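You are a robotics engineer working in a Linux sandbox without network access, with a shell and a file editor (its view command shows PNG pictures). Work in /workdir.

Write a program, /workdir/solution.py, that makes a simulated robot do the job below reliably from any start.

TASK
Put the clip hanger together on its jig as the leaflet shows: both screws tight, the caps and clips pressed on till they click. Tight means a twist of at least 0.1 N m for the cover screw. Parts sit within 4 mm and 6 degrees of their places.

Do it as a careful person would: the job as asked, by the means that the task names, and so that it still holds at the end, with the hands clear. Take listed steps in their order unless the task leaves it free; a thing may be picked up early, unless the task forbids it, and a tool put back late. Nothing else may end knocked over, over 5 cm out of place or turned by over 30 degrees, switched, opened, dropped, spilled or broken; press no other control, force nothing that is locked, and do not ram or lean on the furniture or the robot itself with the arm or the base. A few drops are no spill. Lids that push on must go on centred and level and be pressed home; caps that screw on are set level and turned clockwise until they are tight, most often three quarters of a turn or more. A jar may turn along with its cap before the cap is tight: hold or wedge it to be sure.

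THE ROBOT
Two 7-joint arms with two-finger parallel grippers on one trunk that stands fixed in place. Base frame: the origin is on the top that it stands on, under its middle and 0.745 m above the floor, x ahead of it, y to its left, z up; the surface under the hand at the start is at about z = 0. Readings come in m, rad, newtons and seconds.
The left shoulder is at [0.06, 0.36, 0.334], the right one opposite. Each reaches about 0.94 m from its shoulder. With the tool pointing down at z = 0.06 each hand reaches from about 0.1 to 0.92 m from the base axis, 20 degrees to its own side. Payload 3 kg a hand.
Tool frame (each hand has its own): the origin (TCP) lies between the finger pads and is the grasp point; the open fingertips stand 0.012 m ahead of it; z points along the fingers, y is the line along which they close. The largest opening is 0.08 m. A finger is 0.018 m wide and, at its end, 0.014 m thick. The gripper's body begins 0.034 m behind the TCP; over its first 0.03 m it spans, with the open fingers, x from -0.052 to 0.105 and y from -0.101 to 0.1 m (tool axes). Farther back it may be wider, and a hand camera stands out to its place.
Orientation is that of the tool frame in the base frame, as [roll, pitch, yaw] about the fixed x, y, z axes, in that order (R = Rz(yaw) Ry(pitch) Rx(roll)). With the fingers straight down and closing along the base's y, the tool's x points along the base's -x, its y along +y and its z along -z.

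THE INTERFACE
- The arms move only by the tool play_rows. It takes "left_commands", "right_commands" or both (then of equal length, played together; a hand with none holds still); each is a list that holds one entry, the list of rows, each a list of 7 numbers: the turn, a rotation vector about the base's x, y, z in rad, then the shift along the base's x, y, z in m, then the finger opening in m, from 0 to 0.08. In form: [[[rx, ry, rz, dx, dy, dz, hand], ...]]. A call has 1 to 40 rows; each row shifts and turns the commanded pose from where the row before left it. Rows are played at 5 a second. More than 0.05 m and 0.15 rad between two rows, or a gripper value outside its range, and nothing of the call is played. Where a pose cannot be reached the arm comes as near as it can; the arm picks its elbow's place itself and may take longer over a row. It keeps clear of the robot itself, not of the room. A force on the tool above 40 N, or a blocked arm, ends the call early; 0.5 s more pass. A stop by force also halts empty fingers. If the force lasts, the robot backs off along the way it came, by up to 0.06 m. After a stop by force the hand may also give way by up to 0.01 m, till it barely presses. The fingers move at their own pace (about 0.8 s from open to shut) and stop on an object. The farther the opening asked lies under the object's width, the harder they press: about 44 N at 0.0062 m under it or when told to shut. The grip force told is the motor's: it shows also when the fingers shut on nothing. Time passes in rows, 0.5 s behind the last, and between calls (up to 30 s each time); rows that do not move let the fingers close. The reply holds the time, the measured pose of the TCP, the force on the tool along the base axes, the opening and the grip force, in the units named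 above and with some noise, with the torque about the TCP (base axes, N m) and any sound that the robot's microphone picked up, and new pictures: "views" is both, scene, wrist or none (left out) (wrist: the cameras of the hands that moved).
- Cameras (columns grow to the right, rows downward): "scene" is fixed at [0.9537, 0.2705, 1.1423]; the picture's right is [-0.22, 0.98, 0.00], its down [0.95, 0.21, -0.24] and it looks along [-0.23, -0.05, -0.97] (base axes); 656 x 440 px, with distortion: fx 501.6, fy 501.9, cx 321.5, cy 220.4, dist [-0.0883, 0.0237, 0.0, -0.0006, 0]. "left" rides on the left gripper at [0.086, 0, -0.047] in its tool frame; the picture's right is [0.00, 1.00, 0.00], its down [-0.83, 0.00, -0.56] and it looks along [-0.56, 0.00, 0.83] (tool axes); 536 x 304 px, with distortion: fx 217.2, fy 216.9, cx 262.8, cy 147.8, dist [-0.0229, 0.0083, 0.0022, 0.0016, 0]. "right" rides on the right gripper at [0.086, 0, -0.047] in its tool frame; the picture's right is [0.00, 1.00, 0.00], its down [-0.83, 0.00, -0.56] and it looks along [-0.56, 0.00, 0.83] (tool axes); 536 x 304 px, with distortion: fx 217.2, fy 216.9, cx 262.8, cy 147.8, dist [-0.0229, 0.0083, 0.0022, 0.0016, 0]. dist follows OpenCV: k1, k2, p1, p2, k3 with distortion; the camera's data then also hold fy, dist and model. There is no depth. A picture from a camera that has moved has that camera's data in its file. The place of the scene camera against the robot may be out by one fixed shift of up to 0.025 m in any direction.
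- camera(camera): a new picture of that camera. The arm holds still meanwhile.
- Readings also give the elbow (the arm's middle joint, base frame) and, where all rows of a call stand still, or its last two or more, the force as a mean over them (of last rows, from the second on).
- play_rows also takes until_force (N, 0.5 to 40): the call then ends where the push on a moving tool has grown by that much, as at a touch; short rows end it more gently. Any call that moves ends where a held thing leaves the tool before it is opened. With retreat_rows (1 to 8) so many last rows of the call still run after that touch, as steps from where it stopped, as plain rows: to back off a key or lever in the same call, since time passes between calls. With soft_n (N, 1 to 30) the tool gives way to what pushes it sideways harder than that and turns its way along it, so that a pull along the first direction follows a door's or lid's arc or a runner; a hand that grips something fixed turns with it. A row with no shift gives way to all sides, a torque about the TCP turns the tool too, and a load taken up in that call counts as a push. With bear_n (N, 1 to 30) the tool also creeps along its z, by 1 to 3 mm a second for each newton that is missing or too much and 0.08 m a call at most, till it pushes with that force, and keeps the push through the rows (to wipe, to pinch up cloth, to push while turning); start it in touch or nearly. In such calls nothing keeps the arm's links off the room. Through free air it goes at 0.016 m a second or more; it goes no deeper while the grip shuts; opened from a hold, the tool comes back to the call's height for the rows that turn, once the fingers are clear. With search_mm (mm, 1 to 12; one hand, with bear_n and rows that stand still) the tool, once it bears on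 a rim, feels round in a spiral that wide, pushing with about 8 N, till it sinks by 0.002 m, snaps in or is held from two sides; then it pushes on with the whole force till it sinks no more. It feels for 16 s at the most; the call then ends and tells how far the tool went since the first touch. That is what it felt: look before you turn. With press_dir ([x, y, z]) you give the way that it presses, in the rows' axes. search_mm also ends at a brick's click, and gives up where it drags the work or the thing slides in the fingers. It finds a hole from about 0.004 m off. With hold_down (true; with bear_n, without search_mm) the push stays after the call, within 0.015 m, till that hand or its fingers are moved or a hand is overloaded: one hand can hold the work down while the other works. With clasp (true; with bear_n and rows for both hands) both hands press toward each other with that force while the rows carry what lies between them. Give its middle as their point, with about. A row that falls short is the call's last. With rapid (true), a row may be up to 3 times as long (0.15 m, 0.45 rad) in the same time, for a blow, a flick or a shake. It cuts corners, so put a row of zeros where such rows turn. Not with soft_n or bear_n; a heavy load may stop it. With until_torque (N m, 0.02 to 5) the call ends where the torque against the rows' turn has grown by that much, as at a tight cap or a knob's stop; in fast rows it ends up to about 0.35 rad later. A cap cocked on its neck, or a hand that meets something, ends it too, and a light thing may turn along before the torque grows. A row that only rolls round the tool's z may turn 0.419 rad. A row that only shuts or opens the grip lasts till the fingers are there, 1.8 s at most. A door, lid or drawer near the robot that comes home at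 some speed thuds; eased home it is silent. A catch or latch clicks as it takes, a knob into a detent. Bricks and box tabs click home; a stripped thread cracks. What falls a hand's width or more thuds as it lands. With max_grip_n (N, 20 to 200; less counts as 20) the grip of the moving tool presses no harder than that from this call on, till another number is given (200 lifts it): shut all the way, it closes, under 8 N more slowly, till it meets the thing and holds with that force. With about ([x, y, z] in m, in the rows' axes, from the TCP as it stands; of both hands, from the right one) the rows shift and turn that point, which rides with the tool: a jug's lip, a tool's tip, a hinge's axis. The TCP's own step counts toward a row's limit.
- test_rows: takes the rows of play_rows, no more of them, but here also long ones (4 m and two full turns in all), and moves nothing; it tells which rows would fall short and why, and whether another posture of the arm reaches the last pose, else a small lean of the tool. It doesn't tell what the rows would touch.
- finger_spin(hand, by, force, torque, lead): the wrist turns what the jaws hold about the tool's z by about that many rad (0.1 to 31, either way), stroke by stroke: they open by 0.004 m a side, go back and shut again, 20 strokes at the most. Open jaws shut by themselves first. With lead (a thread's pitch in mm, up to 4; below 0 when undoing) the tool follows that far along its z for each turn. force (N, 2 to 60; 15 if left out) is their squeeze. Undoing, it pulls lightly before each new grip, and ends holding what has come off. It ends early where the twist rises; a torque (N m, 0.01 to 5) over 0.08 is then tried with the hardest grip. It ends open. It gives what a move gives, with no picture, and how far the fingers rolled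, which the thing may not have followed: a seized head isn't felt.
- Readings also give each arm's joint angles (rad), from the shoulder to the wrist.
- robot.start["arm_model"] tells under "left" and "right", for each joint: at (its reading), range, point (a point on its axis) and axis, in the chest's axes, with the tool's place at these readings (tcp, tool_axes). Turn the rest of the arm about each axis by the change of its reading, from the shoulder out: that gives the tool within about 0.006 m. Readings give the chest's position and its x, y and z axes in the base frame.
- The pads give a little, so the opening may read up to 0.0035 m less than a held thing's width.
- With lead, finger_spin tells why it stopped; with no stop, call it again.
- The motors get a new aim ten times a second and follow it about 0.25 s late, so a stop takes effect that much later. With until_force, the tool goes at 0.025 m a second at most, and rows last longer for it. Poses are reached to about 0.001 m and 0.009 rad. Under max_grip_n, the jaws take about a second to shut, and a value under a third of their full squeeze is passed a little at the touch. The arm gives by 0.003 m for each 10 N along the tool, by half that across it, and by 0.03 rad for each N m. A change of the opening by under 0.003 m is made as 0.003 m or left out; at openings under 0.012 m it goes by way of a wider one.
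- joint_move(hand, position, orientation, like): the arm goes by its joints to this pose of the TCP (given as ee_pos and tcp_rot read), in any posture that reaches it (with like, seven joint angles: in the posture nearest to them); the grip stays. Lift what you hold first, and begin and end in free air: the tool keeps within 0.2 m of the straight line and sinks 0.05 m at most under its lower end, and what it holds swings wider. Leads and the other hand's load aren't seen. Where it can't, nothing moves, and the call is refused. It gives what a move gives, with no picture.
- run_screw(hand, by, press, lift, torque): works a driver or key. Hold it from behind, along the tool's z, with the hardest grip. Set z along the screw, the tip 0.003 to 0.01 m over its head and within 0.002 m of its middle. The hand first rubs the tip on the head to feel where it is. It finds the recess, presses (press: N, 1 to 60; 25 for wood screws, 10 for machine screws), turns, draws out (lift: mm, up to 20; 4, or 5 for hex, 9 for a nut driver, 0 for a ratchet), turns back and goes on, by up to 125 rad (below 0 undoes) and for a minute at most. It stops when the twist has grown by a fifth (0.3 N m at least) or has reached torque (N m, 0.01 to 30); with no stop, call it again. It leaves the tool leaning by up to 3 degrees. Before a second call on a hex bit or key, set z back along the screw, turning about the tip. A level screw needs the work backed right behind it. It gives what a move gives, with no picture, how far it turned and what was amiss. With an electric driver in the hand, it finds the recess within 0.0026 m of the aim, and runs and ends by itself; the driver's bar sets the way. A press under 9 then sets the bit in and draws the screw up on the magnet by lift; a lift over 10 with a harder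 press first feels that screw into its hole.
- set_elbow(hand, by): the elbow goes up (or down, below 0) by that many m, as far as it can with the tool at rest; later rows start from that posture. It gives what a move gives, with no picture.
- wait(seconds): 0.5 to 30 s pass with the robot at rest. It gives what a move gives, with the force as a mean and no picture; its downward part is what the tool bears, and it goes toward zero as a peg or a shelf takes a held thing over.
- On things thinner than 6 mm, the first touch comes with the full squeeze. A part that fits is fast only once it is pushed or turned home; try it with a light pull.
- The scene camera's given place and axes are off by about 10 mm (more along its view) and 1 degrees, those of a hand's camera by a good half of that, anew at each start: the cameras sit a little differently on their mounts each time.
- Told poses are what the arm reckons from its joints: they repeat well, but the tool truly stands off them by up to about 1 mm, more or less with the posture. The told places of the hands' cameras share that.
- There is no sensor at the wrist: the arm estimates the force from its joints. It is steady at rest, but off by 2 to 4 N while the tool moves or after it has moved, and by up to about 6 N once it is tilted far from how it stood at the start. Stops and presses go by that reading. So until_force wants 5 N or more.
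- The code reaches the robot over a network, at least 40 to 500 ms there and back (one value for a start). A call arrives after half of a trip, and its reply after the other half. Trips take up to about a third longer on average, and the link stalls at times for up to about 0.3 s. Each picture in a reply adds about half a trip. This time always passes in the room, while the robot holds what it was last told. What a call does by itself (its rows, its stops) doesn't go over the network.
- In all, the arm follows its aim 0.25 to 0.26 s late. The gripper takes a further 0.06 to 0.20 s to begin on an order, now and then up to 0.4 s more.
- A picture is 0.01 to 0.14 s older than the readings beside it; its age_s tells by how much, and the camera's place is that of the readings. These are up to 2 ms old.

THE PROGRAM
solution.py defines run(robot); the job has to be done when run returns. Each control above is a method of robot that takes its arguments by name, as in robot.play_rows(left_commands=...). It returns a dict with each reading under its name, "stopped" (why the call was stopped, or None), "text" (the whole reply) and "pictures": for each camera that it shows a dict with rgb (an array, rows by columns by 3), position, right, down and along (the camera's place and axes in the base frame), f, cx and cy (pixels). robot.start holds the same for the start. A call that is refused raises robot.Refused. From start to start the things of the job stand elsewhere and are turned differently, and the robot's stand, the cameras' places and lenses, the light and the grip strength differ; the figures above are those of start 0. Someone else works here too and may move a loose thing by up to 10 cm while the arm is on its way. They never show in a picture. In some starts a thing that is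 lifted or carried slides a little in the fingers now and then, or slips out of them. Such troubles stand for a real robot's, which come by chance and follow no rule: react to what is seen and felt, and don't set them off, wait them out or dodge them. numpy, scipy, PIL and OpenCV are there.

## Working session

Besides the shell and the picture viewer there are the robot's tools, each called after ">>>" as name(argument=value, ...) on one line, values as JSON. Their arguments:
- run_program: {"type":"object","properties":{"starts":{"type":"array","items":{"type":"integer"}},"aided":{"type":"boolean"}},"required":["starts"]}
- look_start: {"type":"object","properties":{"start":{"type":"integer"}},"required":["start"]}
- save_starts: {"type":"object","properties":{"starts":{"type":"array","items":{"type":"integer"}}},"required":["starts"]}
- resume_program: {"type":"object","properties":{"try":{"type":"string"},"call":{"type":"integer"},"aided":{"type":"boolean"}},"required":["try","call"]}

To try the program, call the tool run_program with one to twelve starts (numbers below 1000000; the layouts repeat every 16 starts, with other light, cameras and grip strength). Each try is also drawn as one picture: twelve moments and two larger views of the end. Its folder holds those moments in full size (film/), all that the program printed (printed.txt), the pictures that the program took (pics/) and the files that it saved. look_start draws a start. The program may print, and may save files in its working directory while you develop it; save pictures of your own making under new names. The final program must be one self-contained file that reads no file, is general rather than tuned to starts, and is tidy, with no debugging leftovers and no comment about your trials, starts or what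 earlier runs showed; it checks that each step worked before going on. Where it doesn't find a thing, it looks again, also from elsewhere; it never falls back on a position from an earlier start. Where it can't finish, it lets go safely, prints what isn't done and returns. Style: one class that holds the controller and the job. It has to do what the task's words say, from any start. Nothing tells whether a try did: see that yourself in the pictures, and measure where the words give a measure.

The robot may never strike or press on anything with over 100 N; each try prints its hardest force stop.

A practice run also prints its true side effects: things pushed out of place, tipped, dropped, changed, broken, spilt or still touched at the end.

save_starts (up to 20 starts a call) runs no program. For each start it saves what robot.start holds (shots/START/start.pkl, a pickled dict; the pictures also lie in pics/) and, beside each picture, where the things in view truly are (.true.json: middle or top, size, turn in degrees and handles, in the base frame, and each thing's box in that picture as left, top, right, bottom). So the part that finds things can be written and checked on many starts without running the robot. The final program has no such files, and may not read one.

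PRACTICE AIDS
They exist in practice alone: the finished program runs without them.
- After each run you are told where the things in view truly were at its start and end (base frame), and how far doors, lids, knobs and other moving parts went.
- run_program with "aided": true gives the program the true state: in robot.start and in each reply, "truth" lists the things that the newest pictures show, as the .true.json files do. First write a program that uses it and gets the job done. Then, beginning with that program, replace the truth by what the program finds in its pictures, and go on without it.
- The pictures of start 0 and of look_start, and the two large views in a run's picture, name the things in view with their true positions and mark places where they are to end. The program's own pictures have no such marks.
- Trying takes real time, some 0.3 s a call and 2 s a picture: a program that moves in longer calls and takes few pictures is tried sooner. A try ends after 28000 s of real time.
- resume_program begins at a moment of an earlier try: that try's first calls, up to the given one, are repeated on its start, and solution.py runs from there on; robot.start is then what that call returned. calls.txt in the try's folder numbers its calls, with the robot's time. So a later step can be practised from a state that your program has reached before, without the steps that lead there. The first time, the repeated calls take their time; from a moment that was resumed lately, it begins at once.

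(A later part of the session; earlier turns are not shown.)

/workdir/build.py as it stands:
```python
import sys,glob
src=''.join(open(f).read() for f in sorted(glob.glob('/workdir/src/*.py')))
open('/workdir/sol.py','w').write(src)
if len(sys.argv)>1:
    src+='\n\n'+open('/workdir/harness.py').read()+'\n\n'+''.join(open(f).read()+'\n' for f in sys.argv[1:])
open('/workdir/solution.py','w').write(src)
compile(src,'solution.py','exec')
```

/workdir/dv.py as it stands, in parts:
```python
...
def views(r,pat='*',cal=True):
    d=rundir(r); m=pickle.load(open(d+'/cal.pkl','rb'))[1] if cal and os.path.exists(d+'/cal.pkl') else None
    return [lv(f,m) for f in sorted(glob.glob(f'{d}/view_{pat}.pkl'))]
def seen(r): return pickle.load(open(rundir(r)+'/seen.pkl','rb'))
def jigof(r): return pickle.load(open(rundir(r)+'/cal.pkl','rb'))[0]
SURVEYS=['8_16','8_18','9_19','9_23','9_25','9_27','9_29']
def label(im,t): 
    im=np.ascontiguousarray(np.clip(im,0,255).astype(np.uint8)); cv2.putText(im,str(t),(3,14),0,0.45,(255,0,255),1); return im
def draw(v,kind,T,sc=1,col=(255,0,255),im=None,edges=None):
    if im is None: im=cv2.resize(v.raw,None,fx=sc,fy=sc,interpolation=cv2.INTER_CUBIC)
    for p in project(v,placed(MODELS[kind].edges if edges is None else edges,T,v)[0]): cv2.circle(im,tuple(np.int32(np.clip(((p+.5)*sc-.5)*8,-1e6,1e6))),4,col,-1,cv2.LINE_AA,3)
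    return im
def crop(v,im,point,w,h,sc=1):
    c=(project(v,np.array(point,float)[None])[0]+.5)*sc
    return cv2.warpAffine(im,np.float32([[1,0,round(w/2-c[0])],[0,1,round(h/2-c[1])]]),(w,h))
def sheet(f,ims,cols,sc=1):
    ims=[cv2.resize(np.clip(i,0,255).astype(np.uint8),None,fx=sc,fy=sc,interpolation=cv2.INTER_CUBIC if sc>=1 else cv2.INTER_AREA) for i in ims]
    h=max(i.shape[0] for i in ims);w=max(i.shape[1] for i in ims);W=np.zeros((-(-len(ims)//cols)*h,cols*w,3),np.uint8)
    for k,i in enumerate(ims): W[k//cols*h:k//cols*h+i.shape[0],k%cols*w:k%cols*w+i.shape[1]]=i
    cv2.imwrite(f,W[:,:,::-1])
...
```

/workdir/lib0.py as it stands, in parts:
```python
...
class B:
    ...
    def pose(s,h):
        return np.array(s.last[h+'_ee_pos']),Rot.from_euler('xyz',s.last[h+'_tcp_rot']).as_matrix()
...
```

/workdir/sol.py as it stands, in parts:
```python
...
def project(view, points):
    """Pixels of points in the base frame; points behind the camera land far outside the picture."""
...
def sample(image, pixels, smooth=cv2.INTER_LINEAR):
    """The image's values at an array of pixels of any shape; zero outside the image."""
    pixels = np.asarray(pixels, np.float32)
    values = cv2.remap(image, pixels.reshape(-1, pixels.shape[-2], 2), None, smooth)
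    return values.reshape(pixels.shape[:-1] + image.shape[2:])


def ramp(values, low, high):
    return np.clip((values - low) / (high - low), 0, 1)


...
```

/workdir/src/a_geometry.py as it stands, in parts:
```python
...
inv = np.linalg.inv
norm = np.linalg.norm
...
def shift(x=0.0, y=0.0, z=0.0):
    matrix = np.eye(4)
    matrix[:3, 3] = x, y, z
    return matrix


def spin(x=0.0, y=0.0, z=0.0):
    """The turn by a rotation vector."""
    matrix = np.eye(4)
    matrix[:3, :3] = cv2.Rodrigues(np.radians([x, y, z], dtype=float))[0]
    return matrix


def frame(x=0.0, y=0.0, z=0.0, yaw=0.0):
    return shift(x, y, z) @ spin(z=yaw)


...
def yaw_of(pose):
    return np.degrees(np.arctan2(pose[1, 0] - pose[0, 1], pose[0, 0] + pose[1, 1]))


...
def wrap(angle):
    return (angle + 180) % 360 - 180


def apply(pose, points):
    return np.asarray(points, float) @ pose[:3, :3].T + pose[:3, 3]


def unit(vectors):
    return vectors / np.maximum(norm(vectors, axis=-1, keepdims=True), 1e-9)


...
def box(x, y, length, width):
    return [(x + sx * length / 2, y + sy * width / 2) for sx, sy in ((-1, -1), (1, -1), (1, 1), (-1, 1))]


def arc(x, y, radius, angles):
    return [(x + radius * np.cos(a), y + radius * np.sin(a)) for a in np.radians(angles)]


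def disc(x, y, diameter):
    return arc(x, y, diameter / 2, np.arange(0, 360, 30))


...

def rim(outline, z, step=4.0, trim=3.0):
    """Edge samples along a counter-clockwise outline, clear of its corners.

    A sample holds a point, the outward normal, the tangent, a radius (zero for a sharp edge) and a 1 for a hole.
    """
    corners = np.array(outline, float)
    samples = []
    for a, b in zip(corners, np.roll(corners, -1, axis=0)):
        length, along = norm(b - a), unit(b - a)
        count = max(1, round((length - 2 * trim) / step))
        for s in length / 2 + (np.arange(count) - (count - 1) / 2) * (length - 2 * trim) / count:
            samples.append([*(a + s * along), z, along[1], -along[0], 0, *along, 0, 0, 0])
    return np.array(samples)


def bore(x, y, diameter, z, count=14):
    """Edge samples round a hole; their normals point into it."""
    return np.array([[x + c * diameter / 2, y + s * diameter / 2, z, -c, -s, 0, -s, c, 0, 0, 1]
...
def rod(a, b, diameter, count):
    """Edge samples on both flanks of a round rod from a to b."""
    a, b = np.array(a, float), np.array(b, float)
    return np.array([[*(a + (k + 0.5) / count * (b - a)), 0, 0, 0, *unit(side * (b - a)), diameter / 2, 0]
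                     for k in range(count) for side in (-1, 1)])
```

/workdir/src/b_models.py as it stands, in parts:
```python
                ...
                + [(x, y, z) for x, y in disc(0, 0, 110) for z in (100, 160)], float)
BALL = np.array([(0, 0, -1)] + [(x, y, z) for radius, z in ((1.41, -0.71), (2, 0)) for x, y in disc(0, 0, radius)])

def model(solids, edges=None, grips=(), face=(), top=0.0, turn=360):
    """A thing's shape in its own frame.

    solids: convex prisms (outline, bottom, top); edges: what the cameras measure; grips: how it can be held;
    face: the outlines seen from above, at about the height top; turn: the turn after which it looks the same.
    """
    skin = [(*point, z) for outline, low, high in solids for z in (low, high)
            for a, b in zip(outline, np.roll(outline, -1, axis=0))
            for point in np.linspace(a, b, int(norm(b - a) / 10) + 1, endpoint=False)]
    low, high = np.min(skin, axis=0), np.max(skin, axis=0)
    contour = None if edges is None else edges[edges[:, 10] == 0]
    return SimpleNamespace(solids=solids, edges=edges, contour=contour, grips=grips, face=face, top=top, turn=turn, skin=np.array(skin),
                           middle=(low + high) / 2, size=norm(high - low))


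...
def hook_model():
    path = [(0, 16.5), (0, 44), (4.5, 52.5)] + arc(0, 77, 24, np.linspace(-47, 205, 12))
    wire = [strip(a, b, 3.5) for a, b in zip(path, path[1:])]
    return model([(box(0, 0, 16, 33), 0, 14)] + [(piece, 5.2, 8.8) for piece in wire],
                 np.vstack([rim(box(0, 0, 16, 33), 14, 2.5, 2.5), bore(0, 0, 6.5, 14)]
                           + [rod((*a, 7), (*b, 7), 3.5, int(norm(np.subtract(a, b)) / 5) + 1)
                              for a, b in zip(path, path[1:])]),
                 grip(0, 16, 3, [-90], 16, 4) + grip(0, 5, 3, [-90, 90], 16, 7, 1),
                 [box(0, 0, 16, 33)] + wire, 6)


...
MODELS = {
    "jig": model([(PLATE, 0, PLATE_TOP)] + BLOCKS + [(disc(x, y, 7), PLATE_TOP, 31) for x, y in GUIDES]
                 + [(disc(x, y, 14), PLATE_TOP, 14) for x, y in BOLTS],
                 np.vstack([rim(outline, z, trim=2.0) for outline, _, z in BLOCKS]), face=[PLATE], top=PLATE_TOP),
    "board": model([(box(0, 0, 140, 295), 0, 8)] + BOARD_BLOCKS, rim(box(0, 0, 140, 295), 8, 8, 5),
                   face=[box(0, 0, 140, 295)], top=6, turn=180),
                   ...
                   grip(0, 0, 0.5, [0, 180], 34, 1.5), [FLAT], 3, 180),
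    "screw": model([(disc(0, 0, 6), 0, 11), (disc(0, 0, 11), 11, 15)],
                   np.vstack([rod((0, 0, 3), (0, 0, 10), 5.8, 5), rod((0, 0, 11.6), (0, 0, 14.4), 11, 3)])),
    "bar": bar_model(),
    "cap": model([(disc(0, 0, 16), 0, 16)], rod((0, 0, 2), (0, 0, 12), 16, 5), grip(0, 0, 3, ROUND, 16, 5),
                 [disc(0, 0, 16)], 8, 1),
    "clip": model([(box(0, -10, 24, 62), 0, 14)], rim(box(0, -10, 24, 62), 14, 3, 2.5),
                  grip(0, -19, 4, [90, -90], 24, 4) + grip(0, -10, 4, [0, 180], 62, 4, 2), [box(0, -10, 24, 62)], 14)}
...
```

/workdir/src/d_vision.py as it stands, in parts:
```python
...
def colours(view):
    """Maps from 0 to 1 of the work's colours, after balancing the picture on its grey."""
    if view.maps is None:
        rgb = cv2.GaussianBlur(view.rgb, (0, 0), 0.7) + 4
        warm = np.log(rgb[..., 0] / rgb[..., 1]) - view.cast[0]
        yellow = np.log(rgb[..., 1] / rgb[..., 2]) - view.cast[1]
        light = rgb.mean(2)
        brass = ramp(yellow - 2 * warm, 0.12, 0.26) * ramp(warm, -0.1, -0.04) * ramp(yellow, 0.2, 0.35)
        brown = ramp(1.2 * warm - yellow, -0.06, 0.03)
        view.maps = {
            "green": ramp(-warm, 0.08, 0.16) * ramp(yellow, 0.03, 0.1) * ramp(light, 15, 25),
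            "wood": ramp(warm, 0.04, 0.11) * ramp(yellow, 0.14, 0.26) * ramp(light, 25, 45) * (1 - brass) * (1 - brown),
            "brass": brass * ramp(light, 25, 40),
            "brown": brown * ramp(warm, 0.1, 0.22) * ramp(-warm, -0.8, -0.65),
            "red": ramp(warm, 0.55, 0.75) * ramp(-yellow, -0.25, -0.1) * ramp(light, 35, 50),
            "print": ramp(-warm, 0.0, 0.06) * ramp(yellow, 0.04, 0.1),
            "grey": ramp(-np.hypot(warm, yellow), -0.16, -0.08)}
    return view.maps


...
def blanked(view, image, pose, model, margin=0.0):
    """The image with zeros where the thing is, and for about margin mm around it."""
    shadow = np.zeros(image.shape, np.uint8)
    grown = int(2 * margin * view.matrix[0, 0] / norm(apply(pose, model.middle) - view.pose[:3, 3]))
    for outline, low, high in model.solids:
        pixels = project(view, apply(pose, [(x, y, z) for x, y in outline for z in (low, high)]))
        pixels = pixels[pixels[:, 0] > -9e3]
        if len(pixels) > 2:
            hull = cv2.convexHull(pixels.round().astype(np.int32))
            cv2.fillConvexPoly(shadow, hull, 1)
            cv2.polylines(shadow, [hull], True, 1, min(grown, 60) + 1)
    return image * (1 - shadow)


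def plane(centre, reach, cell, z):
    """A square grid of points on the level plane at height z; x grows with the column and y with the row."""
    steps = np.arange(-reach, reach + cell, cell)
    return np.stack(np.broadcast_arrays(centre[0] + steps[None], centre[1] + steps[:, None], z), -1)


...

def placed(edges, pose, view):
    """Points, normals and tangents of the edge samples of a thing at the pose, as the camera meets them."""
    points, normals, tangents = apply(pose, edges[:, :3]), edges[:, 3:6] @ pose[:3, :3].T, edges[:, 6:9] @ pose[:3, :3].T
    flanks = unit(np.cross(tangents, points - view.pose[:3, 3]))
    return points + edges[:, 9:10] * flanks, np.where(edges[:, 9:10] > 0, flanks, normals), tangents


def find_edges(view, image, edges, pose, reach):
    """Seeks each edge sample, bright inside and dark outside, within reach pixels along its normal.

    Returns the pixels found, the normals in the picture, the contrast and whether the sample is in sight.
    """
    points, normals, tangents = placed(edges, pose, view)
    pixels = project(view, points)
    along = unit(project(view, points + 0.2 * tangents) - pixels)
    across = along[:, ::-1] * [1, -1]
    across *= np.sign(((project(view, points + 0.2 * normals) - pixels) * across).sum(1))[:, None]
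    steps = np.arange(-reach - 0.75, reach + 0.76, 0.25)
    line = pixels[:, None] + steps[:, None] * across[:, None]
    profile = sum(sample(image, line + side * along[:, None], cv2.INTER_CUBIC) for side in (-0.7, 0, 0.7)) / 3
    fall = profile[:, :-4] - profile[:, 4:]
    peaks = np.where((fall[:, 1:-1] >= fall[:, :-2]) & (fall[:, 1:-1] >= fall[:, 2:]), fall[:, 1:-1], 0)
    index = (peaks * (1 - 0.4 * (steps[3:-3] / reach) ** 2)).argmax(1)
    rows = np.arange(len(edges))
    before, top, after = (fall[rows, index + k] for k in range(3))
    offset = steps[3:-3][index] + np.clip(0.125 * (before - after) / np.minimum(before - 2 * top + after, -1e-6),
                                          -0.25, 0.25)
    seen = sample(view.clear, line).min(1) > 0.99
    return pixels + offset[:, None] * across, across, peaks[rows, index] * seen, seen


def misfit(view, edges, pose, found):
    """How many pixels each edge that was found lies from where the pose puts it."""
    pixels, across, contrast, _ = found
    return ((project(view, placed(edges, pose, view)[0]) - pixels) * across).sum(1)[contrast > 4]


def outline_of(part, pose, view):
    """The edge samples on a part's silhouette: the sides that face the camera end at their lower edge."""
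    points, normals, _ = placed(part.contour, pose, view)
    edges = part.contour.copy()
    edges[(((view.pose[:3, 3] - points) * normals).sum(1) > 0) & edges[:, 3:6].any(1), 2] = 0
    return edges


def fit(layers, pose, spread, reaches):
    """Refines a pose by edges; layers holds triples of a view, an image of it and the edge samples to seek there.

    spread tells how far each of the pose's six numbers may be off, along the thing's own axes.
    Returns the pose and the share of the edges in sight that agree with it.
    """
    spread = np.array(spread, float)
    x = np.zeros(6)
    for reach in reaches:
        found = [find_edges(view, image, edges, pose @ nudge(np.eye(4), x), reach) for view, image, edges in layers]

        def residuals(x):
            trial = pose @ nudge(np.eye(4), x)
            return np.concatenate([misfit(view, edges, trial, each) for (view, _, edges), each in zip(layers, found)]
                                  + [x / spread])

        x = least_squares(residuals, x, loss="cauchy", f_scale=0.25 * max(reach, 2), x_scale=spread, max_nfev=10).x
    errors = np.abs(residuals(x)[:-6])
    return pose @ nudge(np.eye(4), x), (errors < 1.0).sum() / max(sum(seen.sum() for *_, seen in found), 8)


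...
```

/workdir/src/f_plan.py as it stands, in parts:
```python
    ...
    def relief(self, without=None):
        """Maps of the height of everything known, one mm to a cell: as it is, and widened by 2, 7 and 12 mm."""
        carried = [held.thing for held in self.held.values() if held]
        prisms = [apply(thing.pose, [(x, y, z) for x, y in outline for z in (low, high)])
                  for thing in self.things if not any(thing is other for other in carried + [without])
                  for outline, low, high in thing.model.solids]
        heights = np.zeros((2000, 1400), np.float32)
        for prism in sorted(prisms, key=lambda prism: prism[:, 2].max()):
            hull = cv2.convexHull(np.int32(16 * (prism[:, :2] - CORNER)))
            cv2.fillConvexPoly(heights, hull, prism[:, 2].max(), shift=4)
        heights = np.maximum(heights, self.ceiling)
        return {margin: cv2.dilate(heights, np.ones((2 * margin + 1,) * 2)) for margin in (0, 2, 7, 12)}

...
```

View /workdir/v/a.png

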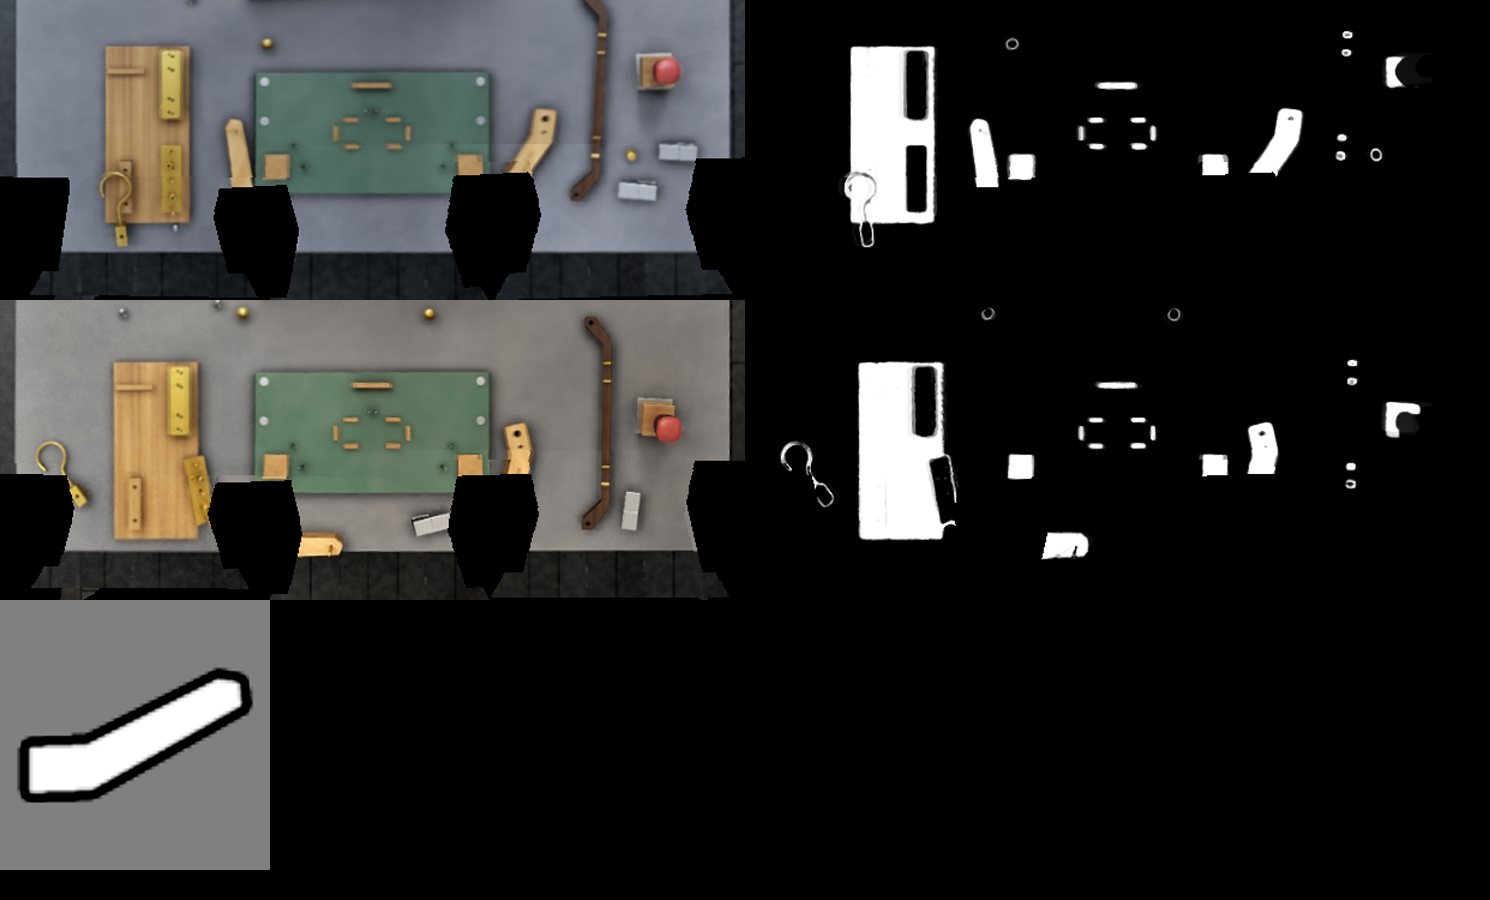

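```bash
cd /workdir && cat > t2.py <<'E'
exec(open('dv.py').read())
def slopes(flat,soft):
    gx,gy=(cv2.Scharr(flat,-1,*d)/32 for d in((1,0),(0,1)))
    m=np.sqrt(gx*gx+gy*gy+soft**2); return gx/m,gy/m
def spot_clip(v,us,centre,reach,floor,cell):
    g=plane(centre,reach+35,cell,floor+13); px=project(v,g); ok=cv2.erode(np.uint8(sample(us,px)>.99),np.ones((3,3)))
    flat=np.log(sample(v.rgb[...,2].copy(),px)+10); grey=sample(colours(v)['grey'].astype(np.float32),px)*ok
    gx,gy=slopes(cv2.GaussianBlur(flat,(0,0),0.7),0.03*cell); gx*=ok; gy*=ok
    best=(-9,None)
    n=int(40/cell); 
    for yaw in range(0,180,5):
        c,s=np.cos(np.radians(yaw)),np.sin(np.radians(yaw)); Y,X=np.mgrid[-n:n+1,-n:n+1]*cell; x=c*X+s*Y; y=-s*X+c*Y
        sides=[]
        for (u,w,hu,hw,gn) in((x,y,12,29,c*gx+s*gy),(y,x,31,10,-s*gx+c*gy)):
            for sg in(-1,1):
                k=np.float32(np.exp(-((sg*u-hu)/cell)**2)*(abs(w)<hw)); sides.append(cv2.filter2D(np.float32(-sg*gn),-1,k/k.sum()))
        k=np.float32((abs(x)<10)&(abs(y)<29)); sc=(np.mean(sides,0)+np.min(sides,0))/2*cv2.filter2D(np.float32(grey),-1,k/k.sum())
        i=np.unravel_index(sc.argmax(),sc.shape)
        if sc[i]>best[0]: best=sc[i],frame(*g[i][:2],floor,yaw)@shift(0,10)
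    return best
for r in SURVEYS:
    S=seen(r); J=jigof(r); known=[(k,T) for k,T,p,t in S if k in('leaflet','screwdriver')]+[('base',shift(60,y)) for y in(-360,360)]
    out=[]; t0=time.time()
    for v in views(r,'*low')+views(r,'005_high')+views(r,'*clip'):
        u=v.clear
        for kk,T in known: u=blanked(v,u,T,MODELS[kk],4)
        for i in range(2):
            s,T=spot_clip(v,u,v.pose[:2,3],300,0,2.0); u=blanked(v,u,T,MODELS['clip'],4)
            d,a=min((norm(apply(T,(0,-10,0))[:2]-p[:2]),wrap(2*(yaw_of(T)-t['yaw']))/2) for kk,_,p,t in S if kk=='clip')
            out.append((round(float(s),2),round(d),round(a),v.name[4:8]))
    out.sort(reverse=True); print(r,round(time.time()-t0),[o for o in out if o[1]<12],'\n    false',[o for o in out if o[1]>=12][:3])
E
python3 t2.py
```

```text
8_16 22 [(0.95, 3, -1, 'high'), (0.93, 1, 2, 'high'), (0.93, 1, -3, 'low'), (0.91, 1, 2, 'low'), (0.88, 1, -1, 'side'), (0.85, 2, 2, 'side'), (0.84, 1, -1, 'low'), (0.8, 2, -1, 'near'), (0.8, 1, 2, 'near'), (0.51, 2, -1, 'low')] 
    false [(0.42, 469, 24, 'low'), (0.37, 774, 59, 'low'), (0.37, 295, -68, 'low')]
8_18 22 [(0.9, 2, 0, 'side'), (0.89, 2, 3, 'low'), (0.89, 2, 0, 'high'), (0.89, 1, 0, 'low'), (0.88, 2, 3, 'side'), (0.86, 2, 3, 'high'), (0.84, 3, 0, 'side'), (0.83, 2, -2, 'near'), (0.79, 3, 0, 'near'), (0.47, 3, 5, 'near')] 
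    false [(0.37, 1178, 80, 'low'), (0.35, 825, 50, 'low'), (0.34, 1115, 20, 'low')]
9_19 23 [(0.94, 1, -2, 'high'), (0.93, 2, 1, 'low'), (0.93, 2, 1, 'high'), (0.9, 3, 1, 'low'), (0.88, 0, 3, 'side'), (0.86, 1, -2, 'low'), (0.85, 2, 1, 'side'), (0.79, 2, 3, 'near'), (0.75, 1, -4, 'near'), (0.48, 3, 1, 'near')] 
    false [(0.44, 450, -17, 'low'), (0.42, 743, -22, 'low'), (0.41, 282, -29, 'low')]
9_23 23 [(0.94, 1, 1, 'high'), (0.9, 3, -1, 'high'), (0.9, 2, -1, 'low'), (0.89, 1, 1, 'low'), (0.89, 0, 1, 'side'), (0.88, 1, -1, 'side'), (0.8, 1, -1, 'near'), (0.75, 1, 1, 'near')] 
    false [(0.39, 414, 26, 'low'), (0.36, 834, 66, 'low'), (0.35, 1020, -54, 'low')]
9_25 22 [(0.95, 6, 3, 'high'), (0.9, 2, 3, 'near'), (0.89, 6, 3, 'low'), (0.88, 2, 0, 'low'), (0.8, 2, 5, 'side'), (0.71, 1, 0, 'near'), (0.54, 4, 8, 'side')] 
    false [(0.38, 327, -80, 'low'), (0.36, 229, -90, 'high'), (0.33, 1012, 33, 'low')]
9_27 21 [(0.91, 2, 2, 'low'), (0.88, 3, 2, 'high'), (0.86, 3, 1, 'low'), (0.86, 0, 1, 'side'), (0.84, 2, 2, 'near'), (0.83, 1, 1, 'near'), (0.79, 2, 2, 'side')] 
    false [(0.47, 112, -63, 'near'), (0.41, 210, 71, 'near'), (0.4, 489, -29, 'low')]
9_29 21 [(0.91, 2, 1, 'high'), (0.91, 1, 1, 'low'), (0.88, 1, -4, 'high'), (0.86, 2, 1, 'side'), (0.85, 2, 1, 'near'), (0.84, 2, 1, 'low'), (0.83, 2, 1, 'side'), (0.83, 2, 1, 'near'), (0.83, 1, -4, 'side'), (0.74, 1, 1, 'near')] 
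    false [(0.38, 640, -69, 'low'), (0.37, 258, 81, 'low'), (0.36, 1119, 31, 'low')]
```

```bash
cd /workdir && cat > t4.py <<'E'
exec(open('dv.py').read())
def specks(v,us,count=4):
    cell=1.0; g=plane(v.pose[:2,3],330,cell,6); px=project(v,g); 
    flat=sample(v.rgb[...,2].copy(),px); ok=np.uint8(sample(us,px)>.99)
    level_=np.median(flat[(ok>0)&(sample(colours(v)['grey'].astype(np.float32),px)>.5)&(flat>55)])
    flat=cv2.GaussianBlur(flat/level_,(0,0),1.0)
    gx,gy=(cv2.Scharr(flat,-1,*d)/32*ok for d in((1,0),(0,1)))
    a,b,c=(cv2.GaussianBlur(np.float32(x),(0,0),4.0) for x in(gx*gx,gx*gy,gy*gy))
    e=np.sqrt(np.maximum((a+c)/2-np.sqrt(((a-c)/2)**2+b*b),0))*cv2.erode(ok,np.ones((7,7)))
    lit=cv2.blur(np.float32(sample(v.rgb.max(2),px)>0.55*level_)*ok,(41,41))/np.maximum(cv2.blur(np.float32(ok),(41,41)),.1)
    e*=ramp(lit,.45,.6); out=[]
    for i in range(count):
        k=np.unravel_index(e.argmax(),e.shape); out.append((e[k],g[k])); e[norm(g-g[k],axis=2)<25]=0
    return out
for r in SURVEYS:
    S=seen(r); J=jigof(r); known=[(k,T) for k,T,p,t in S if k not in('screw','board')]+[('base',shift(60,y)) for y in(-360,360)]+[('jig',J)]
    out=[]; t0=time.time()
    for v in views(r,'*low'):
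        u=v.clear
        for kk,T in known: u=blanked(v,u,T,MODELS[kk],5)
        for s,q in specks(v,u):
            d,j=min((norm(q[:2]-p[:2]),j) for j,(kk,_,p,t) in enumerate(S) if kk=='screw')
            out.append((round(1000*float(s)),round(d),j if d<12 else q[:2].round().astype(int).tolist()))
    out.sort(key=lambda o:-o[0]); print(r,round(time.time()-t0),[o for o in out if o[1]<12],'\n    false',[(o[0],o[2]) for o in out if o[1]>=12][:6])
E
python3 t4.py
```

```text
8_16 1 [(126, 3, 7), (116, 1, 6), (115, 6, 6), (108, 10, 7), (105, 5, 6)] 
    false [(124, [704, -280]), (78, [727, -248]), (77, [561, -216]), (68, [727, -239]), (67, [784, -240]), (49, [733, -239])]
8_18 1 [(104, 5, 7), (104, 5, 7), (103, 1, 6), (88, 4, 6)] 
    false [(70, [561, -215]), (51, [865, 359]), (47, [565, -275]), (44, [711, -235]), (42, [563, -215]), (39, [561, -274])]
9_19 1 [(129, 4, 6), (124, 5, 6), (123, 5, 7), (109, 4, 6), (92, 4, 7)] 
    false [(87, [680, -276]), (85, [525, -208]), (81, [682, -268]), (75, [737, -281]), (55, [690, -269]), (46, [674, -277])]
9_23 1 [(118, 2, 7), (97, 3, 7), (86, 5, 7), (73, 6, 6)] 
    false [(69, [711, -226]), (67, [709, -235]), (63, [546, -192]), (61, [768, -230]), (43, [719, -227]), (38, [548, -194])]
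9_25 1 [(141, 4, 7), (140, 2, 6), (131, 5, 6), (77, 2, 7)] 
    false [(170, [377, -440]), (141, [369, -445]), (88, [426, -461]), (83, [424, -452]), (80, [480, -476]), (77, [479, -468])]
9_27 1 [(98, 2, 7), (86, 6, 6), (83, 4, 6), (75, 3, 7)] 
    false [(71, [756, -222]), (68, [813, -222]), (61, [588, -200]), (45, [739, -226]), (41, [592, -260]), (41, [594, -257])]
9_29 1 [(104, 6, 7), (100, 7, 7), (99, 7, 6), (89, 11, 6)] 
    false [(73, [727, -240]), (70, [785, -241]), (69, [725, -250]), (65, [559, -215]), (55, [567, 358]), (45, [562, -219])]
```

```bash
cd /workdir && cat > t3.py <<'E'
exec(open('dv.py').read())
ims=[]
for r in SURVEYS:
    S=seen(r)
    for v in views(r,'*screw'):
        k,T,p,t=min((x for x in S if x[0]=='screw'),key=lambda x:norm(project(v,x[2][None])[0]-[265,150]))
        g=plane(p,18,0.2,p[2])[::-1]; im=sample(v.rgb,project(v,g),cv2.INTER_CUBIC); im=im*(120/np.median(im))
        d=p-v.pose[:3,3]; ims.append(label(im,'%s y%d d%d a%d'%(r[2:],t['yaw'],norm(d),np.degrees(np.arccos(-d[2]/norm(d))))))
sheet('v/a.png',ims,10,1)
E
python3 t3.py
```

```text
(no output)
```

View /workdir/v/a.png

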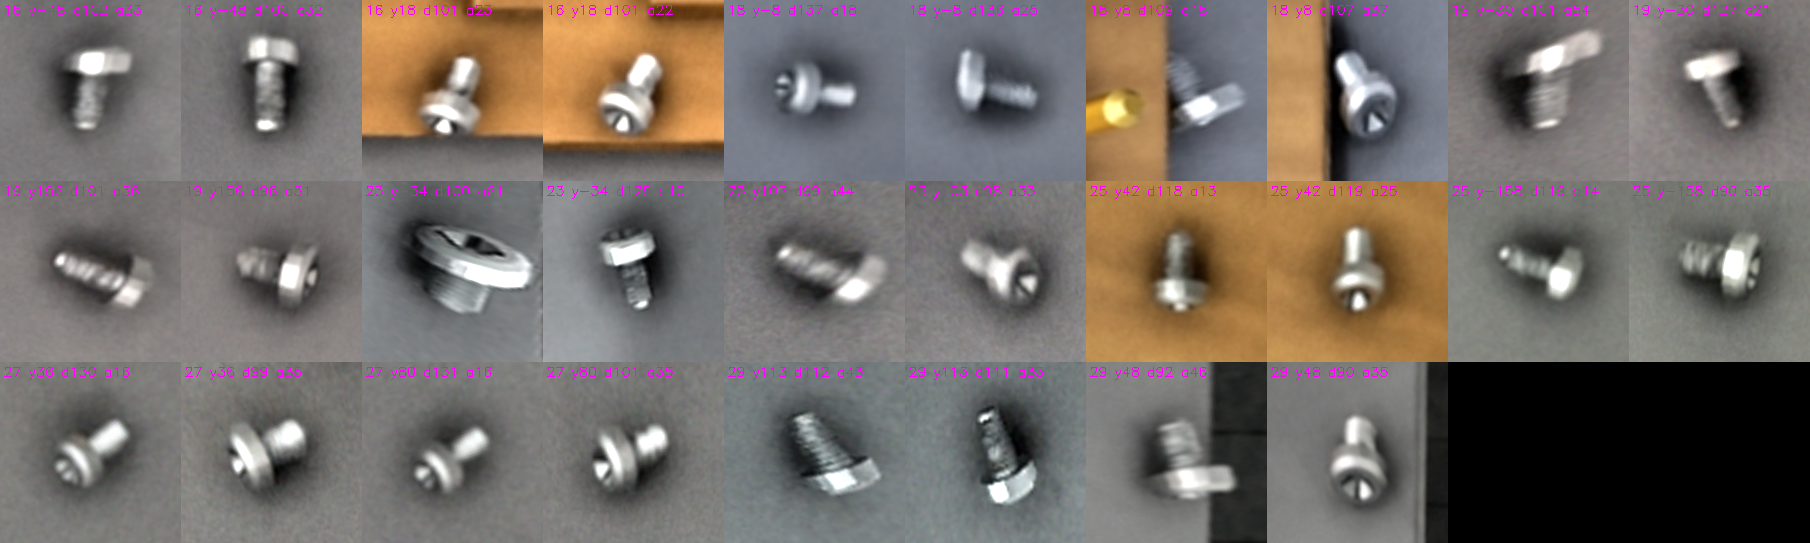

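```bash
cd /workdir && cat > t3.py <<'E'
exec(open('dv.py').read())
ims=[]
for r in SURVEYS[:6]:
    S=seen(r)
    for v in views(r,'*clip'):
        k,T,p,t=min((x for x in S if x[0]=='clip'),key=lambda x:norm(project(v,x[2][None])[0]-[265,150]))
        Y,X=np.mgrid[-30:30:0.25,-55:35:0.25]; g=apply(T,np.dstack([Y,X,0*X+14])); im=sample(v.rgb,project(v,g),cv2.INTER_CUBIC); im=im*(110/np.median(im))
        d=apply(inv(T),v.pose[:3,3]); ims.append(label(im,'%s %s'%(r[2:],d.round())))
sheet('v/a.png',ims[:20],5,1)
E
python3 t3.py
```

```text
(no output)
```

View /workdir/v/a.png

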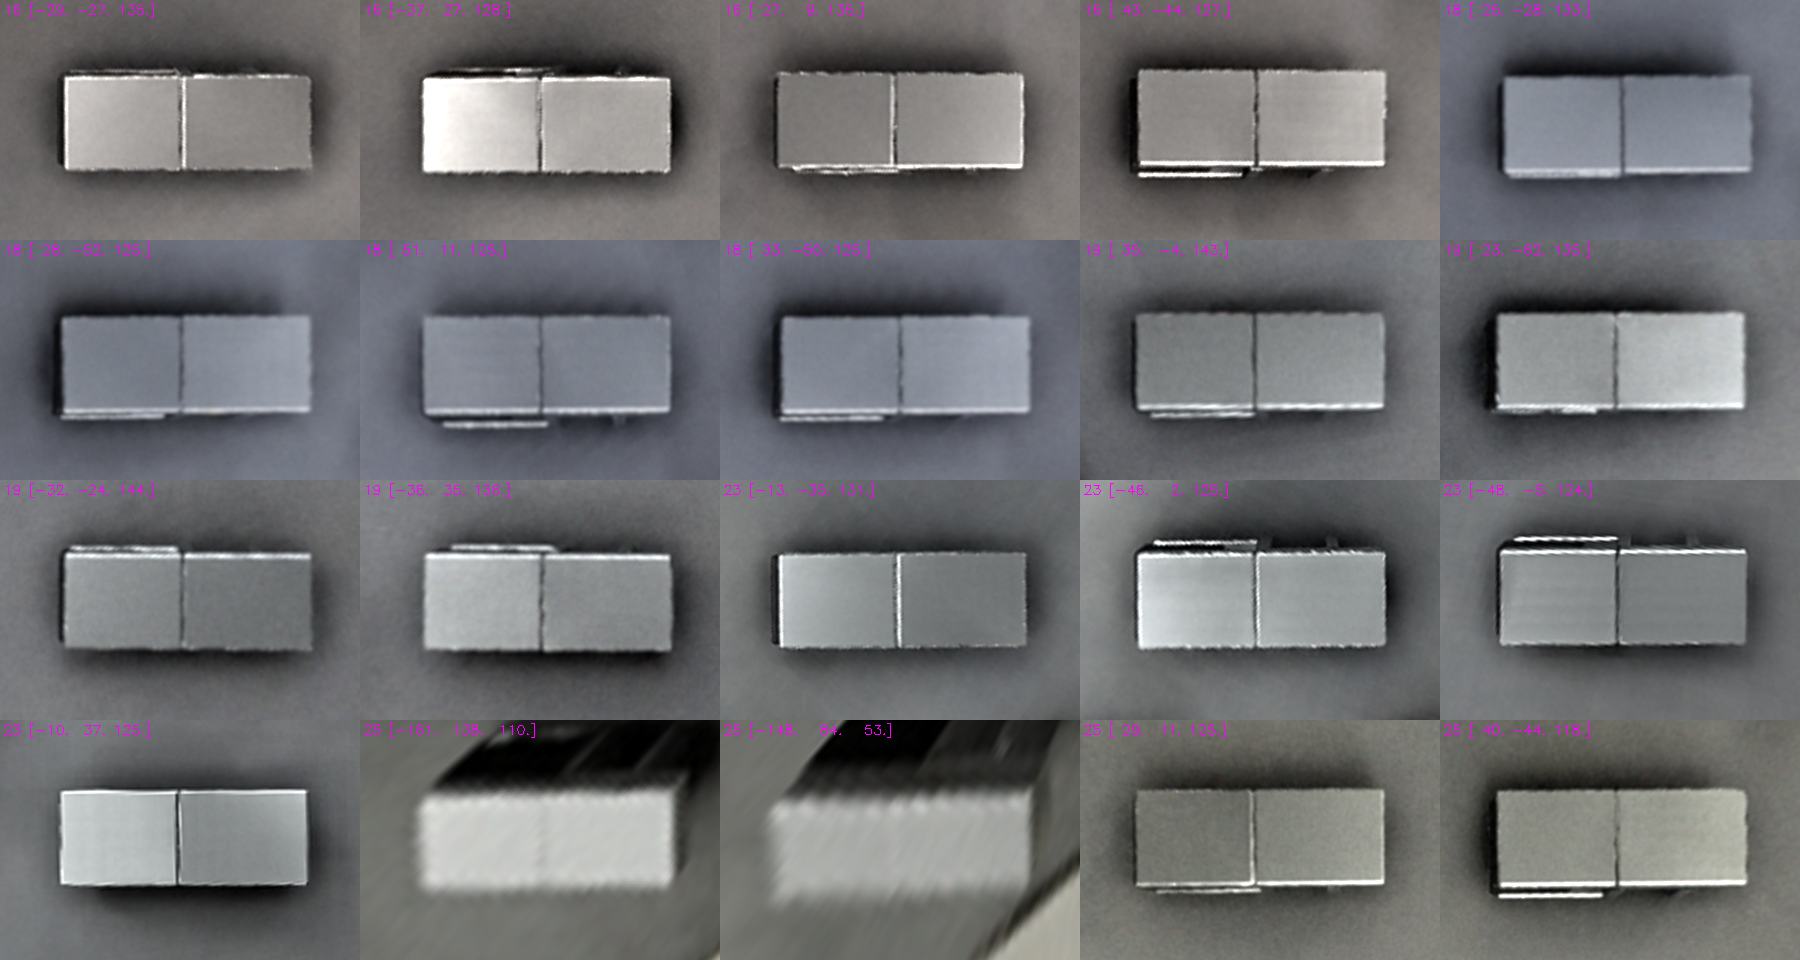

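```bash
cd /workdir
python3 - <<'E'
s=open('src/a_geometry.py').read()
a=s.index('def rim(')
s=s[:a]+'''def rim(outline, z, step=4.0, trim=3.0):
    """Edge samples (point, outward normal, tangent) along a counter-clockwise outline, clear of its corners."""
    corners = np.array(outline, float)
    samples = []
    for a, b in zip(corners, np.roll(corners, -1, axis=0)):
        length, along = norm(b - a), unit(b - a)
        count = max(1, round((length - 2 * trim) / step))
        for s in length / 2 + (np.arange(count) - (count - 1) / 2) * (length - 2 * trim) / count:
            samples.append([*(a + s * along), z, along[1], -along[0], 0, *along, 0])
    return np.array(samples)


def bore(x, y, diameter, z, count=14):
    """Edge samples round a hole; their normals point into it."""
    return np.array([[x + c * diameter / 2, y + s * diameter / 2, z, -c, -s, 0, -s, c, 0]
                     for c, s in arc(0, 0, 1, np.arange(count) * 360 / count)])
'''
s=s.replace("np.arange(0, 360, 30))\n","np.arange(0, 360, 20))\n")
open('src/a_geometry.py','w').write(s)
s=open('src/b_models.py').read()
s=s.replace("    contour = None if edges is None else edges[edges[:, 10] == 0]\n    return SimpleNamespace(solids=solids, edges=edges, contour=contour,","    prisms = [np.array([(x, y, z) for x, y in outline for z in (low, high)], float) for outline, low, high in solids]\n    return SimpleNamespace(prisms=prisms, edges=edges,")
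s=s.replace('''np.vstack([rim(box(0, 0, 16, 33), 14, 2.5, 2.5), bore(0, 0, 6.5, 14)]
                           + [rod((*a, 7), (*b, 7), 3.5, int(norm(np.subtract(a, b)) / 5) + 1)
                              for a, b in zip(path, path[1:])]),''','''np.vstack([rim(box(0, 0, 16, 33), 14, 2.5, 2.5), bore(0, 0, 6.5, 14)]),''').replace("(piece, 5.2, 8.8)","(piece, 5.8, 8.2)")
s=s.replace('''model([(disc(0, 0, 6), 0, 11), (disc(0, 0, 11), 11, 15)],
                   np.vstack([rod((0, 0, 3), (0, 0, 10), 5.8, 5), rod((0, 0, 11.6), (0, 0, 14.4), 11, 3)])),''','''model([(disc(0, 0, 4.4), 0, 2), (disc(0, 0, 5.6), 2, 11), (disc(0, 0, 11), 11, 15)]),''')
s=s.replace("model([(disc(0, 0, 16), 0, 16)], rod((0, 0, 2), (0, 0, 12), 16, 5),","model([(disc(0, 0, 16), 0, 13), (disc(0, 0, 12), 13, 16)], None,")
s=s.replace("box(0, -10, 24, 62)","box(0, -10, 24, 61.5)")
s=s.replace("for x, y in disc(0, 0, radius)]","for x, y in disc(0, 0, radius)[::2]]")
s+='''LYING = shift(0, 0, 5.29) @ spin(y=74) @ shift(0, 0, -11) @ shift(0, 0, 0)
'''.replace("shift(0, 0, 5.29) @ spin(y=74) @ shift(0, 0, -11) @ shift(0, 0, 0)","shift(z=4.3) @ spin(y=74) @ shift(z=-7.5)")
open('src/b_models.py','w').write(s)
s=open('src/f_plan.py').read()
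s=s.replace('''        prisms = [apply(thing.pose, [(x, y, z) for x, y in outline for z in (low, high)])
                  for thing in self.things if not any(thing is other for other in carried + [without])
                  for outline, low, high in thing.model.solids]''','''        prisms = [apply(thing.pose, prism) for thing in self.things for prism in thing.model.prisms
                  if not any(thing is other for other in carried + [without])]''')
open('src/f_plan.py','w').write(s)
s=open('src/d_vision.py').read()
s=s.replace('''    for outline, low, high in model.solids:
        pixels = project(view, apply(pose, [(x, y, z) for x, y in outline for z in (low, high)]))
''','''    for prism in model.prisms:
        pixels = project(view, apply(pose, prism))
''')
a=s.index('def placed'); b=s.index('def find_edges')
s=s[:a]+'''def silhouette(view, part, pose):
    """Edge samples, in the part's frame, along its outline as the camera sees it."""
    eye = apply(inv(pose), view.pose[:3, 3])
    hulls, samples = [], []
    for prism in part.prisms:
        pixels = np.float32(project(view, apply(pose, prism)))
        ring = cv2.convexHull(pixels, returnPoints=False).ravel()
        hulls.append(pixels[ring])
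        for a, b in zip(ring, np.roll(ring, -1)):
            tangent = unit(prism[b] - prism[a])
            normal = unit(np.cross(tangent, prism[a] - eye))
            normal *= np.sign(normal @ (prism[a] - prism.mean(0)))
            count = min(round(norm(pixels[b] - pixels[a]) / 4 + 0.2), 40)
            samples += [[*(prism[a] + (k + 0.5) / count * (prism[b] - prism[a])), *normal, *tangent] for k in range(count)]
    samples = np.array(samples).reshape(-1, 9)
    beside = project(view, apply(pose, samples[:, :3] + 0.8 * samples[:, 3:6]))
    return samples[[all(cv2.pointPolygonTest(hull, tuple(pixel), False) < 0 for hull in hulls) for pixel in beside]]


def traced(view, edges, pose):
    """The pixels of edge samples, with the directions along the edge and outward across it."""
    pixels, ahead, outside = (project(view, apply(pose, edges[:, :3] + step))
                              for step in (0, 0.2 * edges[:, 6:], 0.2 * edges[:, 3:6]))
    along = unit(ahead - pixels)
    across = along[:, ::-1] * [1, -1]
    return pixels, along, across * np.sign(((outside - pixels) * across).sum(1))[:, None]


def slopes(view, blur):
    """The direction in which the picture gets darker, fading out where it is nearly even."""
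    image = cv2.GaussianBlur(np.log(view.rgb[..., 2] + view.rgb[..., 0] + 20), (0, 0), blur)
    field = -np.dstack([cv2.Scharr(image, -1, *axis) / 32 for axis in ((1, 0), (0, 1))])
    return np.float32(field / np.hypot(norm(field, axis=2), 0.04)[..., None] * view.clear[..., None])


def search(views, part, poses, reach, step):
    """Tries the poses at level shifts up to reach; returns how well the best one's edges show, and that pose."""
    offsets = plane((0, 0), reach, step, 0).reshape(-1, 3)
    fields = [slopes(view, 0.9) for view in views]
    trials = []
    for pose in poses:
        scores = 0
        for view, field in zip(views, fields):
            edges = silhouette(view, part, pose) if part.edges is None else part.edges
            if len(edges):
                pixels = project(view, apply(pose, edges[:, :3]) + offsets[:, None])
                scores = scores + (sample(field, pixels) * traced(view, edges, pose)[2]).sum(2).mean(1) / len(views)
        trials.append((np.max(scores), shift(*offsets[np.argmax(scores)]) @ pose))
    return max(trials, key=lambda trial: trial[0])


def specks(view, usable, count):
    """Small grey things on the table, the board or the jig, as pairs of a strength and a place."""
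    grid = plane(view.pose[:2, 3], 1.2 * view.pose[2, 3], 1.0, 6)
    pixels = project(view, grid)
    seen = np.float32(sample(usable, pixels) > 0.99)
    grey = np.float32(sample(colours(view)["grey"], pixels))
    blue = sample(view.rgb, pixels)[..., 2]
    bright = np.percentile(blue[seen > 0], 80) if seen.any() else 1
    flat = cv2.GaussianBlur(blue / max(bright, 50), (0, 0), 1.0)
    x, y = (cv2.Scharr(flat, -1, *axis) / 32 * seen * cv2.dilate(grey, np.ones((5, 5))) for axis in ((1, 0), (0, 1)))
    a, b, c = (cv2.GaussianBlur(product, (0, 0), 4.0) for product in (x * x, x * y, y * y))
    strength = np.sqrt(np.maximum((a + c) / 2 - np.hypot((a - c) / 2, b), 0)) * cv2.erode(seen, np.ones((5, 5)))
    lit = np.float32(sample(view.rgb, pixels).max(2) > 0.45 * bright)
    strength *= ramp(cv2.blur(lit * seen, (41, 41)) / np.maximum(cv2.blur(seen, (41, 41)), 0.1), 0.45, 0.6)
    found = []
    for _ in range(count):
        row, column = np.unravel_index(strength.argmax(), strength.shape)
        found.append((float(strength[row, column]), grid[row, column]))
        cv2.circle(strength, (int(column), int(row)), 22, 0, -1)
    return found


'''+s[b:]
s=s.replace('''    points, normals, tangents = placed(edges, pose, view)
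    pixels = project(view, points)
    along = unit(project(view, points + 0.2 * tangents) - pixels)
    across = along[:, ::-1] * [1, -1]
    across *= np.sign(((project(view, points + 0.2 * normals) - pixels) * across).sum(1))[:, None]
''','''    pixels, along, across = traced(view, edges, pose)
''').replace("project(view, placed(edges, pose, view)[0])","project(view, apply(pose, edges[:, :3]))")
a=s.index('def outline_of'); b=s.index('def fit(')
s=s[:a]+s[b:]
s=s.replace('''    return view.maps
''','''        view.maps = {name: np.float32(image) for name, image in view.maps.items()}
    return view.maps
''')
open('src/d_vision.py','w').write(s)
s=open('dv.py').read()
s=s.replace("project(v,placed(MODELS[kind].edges if edges is None else edges,T,v)[0])","project(v,apply(T,((MODELS[kind].edges if MODELS[kind].edges is not None else silhouette(v,MODELS[kind],T)) if edges is None else edges)[:,:3]))")
open('dv.py','w').write(s)
E
python3 build.py; cat > t2.py <<'E'
exec(open('dv.py').read())
ims=[]
for r in SURVEYS:
    S=seen(r); vs=views(r,'*screw')
    for a,b in zip(vs[::2],vs[1::2]):
        k,T,p,t=min((x for x in S if x[0]=='screw'),key=lambda x:norm(project(a,x[2][None])[0]-[265,150])); out=[]
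        for V in([a],[b],[a,b]):
            t0=time.time(); s,T=search(V,MODELS['screw'],[frame(p[0]+3,p[1]-2,round(p[2]-4),y)@LYING for y in range(0,360,15)],10,0.6)
            T2,q=fit([(v,v.rgb.mean(2),silhouette(v,MODELS['screw'],T)) for v in V],T,(1,1,1,4,4,4),(2,1.5))
            out.append('%.2f %.2f %s dir %.0f'%(s,q,(apply(T2,(0,0,7.5))-p).round(1),np.degrees(np.arctan2(T2[1,2],T2[0,2]))))
        print(r,' | '.join(out),round(time.time()-t0,1))
        for v in(a,b): ims.append(crop(v,draw(v,'screw',T2,3),p,180,180,3))
sheet('v/a.png',ims,10,1)
E
python3 t2.py
```

```text
8_16 0.85 0.56 [ 0.3  0.3 -0.6] dir 89 | 0.54 0.50 [ 0.4 -0.9  2.1] dir 73 | 0.64 0.53 [-0.3  0.3  0.3] dir 93 0.3
8_16 0.76 0.58 [ 1.1  0.1 -0.3] dir -118 | 0.71 0.82 [ 1.2  2.3 -3.8] dir -119 | 0.72 0.59 [0.8 0.1 0.4] dir -118 0.3
8_18 0.49 0.30 [-1.6  4.4  0.2] dir -76 | 0.75 0.65 [ 0.5  0.4 -0.3] dir 172 | 0.53 0.41 [ 0.5 -0.6  0.8] dir 169 0.2
8_18 0.50 0.56 [-4.   2.8  0.3] dir -179 | 0.84 0.74 [0.2 0.7 0.6] dir -71 | 0.52 0.71 [0.4 0.3 0.4] dir -69 0.3
9_19 0.80 0.68 [ 1.5  0.8 -0.2] dir 105 | 0.89 0.71 [ 0.1 -0.1 -0.8] dir 107 | 0.77 0.64 [0.5 0.4 0.5] dir 105 0.3
9_19 0.48 0.55 [ 3.  -3.8  0. ] dir -179 | 0.47 0.53 [ 1.1  1.4 -0.5] dir -14 | 0.40 0.40 [ 0.9  1.  -0.1] dir -15 0.3
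9_23 0.84 0.87 [ 3.  -1.3 -0.8] dir 104 | 0.61 0.63 [ 0.  -0.9 -1.9] dir 105 | 0.59 0.57 [ 1.3 -0.9  0.1] dir 104 0.3
9_23 0.57 0.45 [13.6  0.6 -0.8] dir 30 | 0.70 0.66 [-0.2  1.4 -0.3] dir -30 | 0.53 0.46 [ 0.1  1.3 -0.3] dir -30 0.3
9_25 0.56 0.54 [0.3 0.7 0.2] dir -93 | 0.61 0.48 [-0.4  1.7 -0. ] dir -97 | 0.53 0.48 [0.1 0.6 0.3] dir -93 0.3
9_25 0.76 0.57 [-0.   1.6  0.2] dir -15 | 0.55 0.55 [-0.3  2.4 -0.2] dir -16 | 0.62 0.56 [-0.3  1.8  0.6] dir -16 0.3
9_27 0.58 0.60 [ 1.4  2.  -1.1] dir -140 | 0.58 0.57 [-0.7  1.1 -0.5] dir -138 | 0.54 0.55 [0.5 0.7 0.4] dir -145 0.3
9_27 0.48 0.50 [ 1.2 -0.3 -0.6] dir -149 | 0.58 0.61 [-0.6  0.5 -0.1] dir -149 | 0.47 0.48 [-0.2 -0.5  0.5] dir -143 0.3
9_29 0.54 0.74 [ 5.1  0.4 -2.6] dir -60 | 0.58 0.55 [ 1.4 -0.1  0.2] dir -58 | 0.52 0.48 [ 1.2  0.9 -0.1] dir -62 0.3
9_29 0.71 0.44 [ 2.3 -0.4  0.1] dir -88 | 0.74 0.57 [ 0.2 -0.1  0.3] dir -90 | 0.61 0.55 [ 0.5 -0.7  0.4] dir -88 0.3
```

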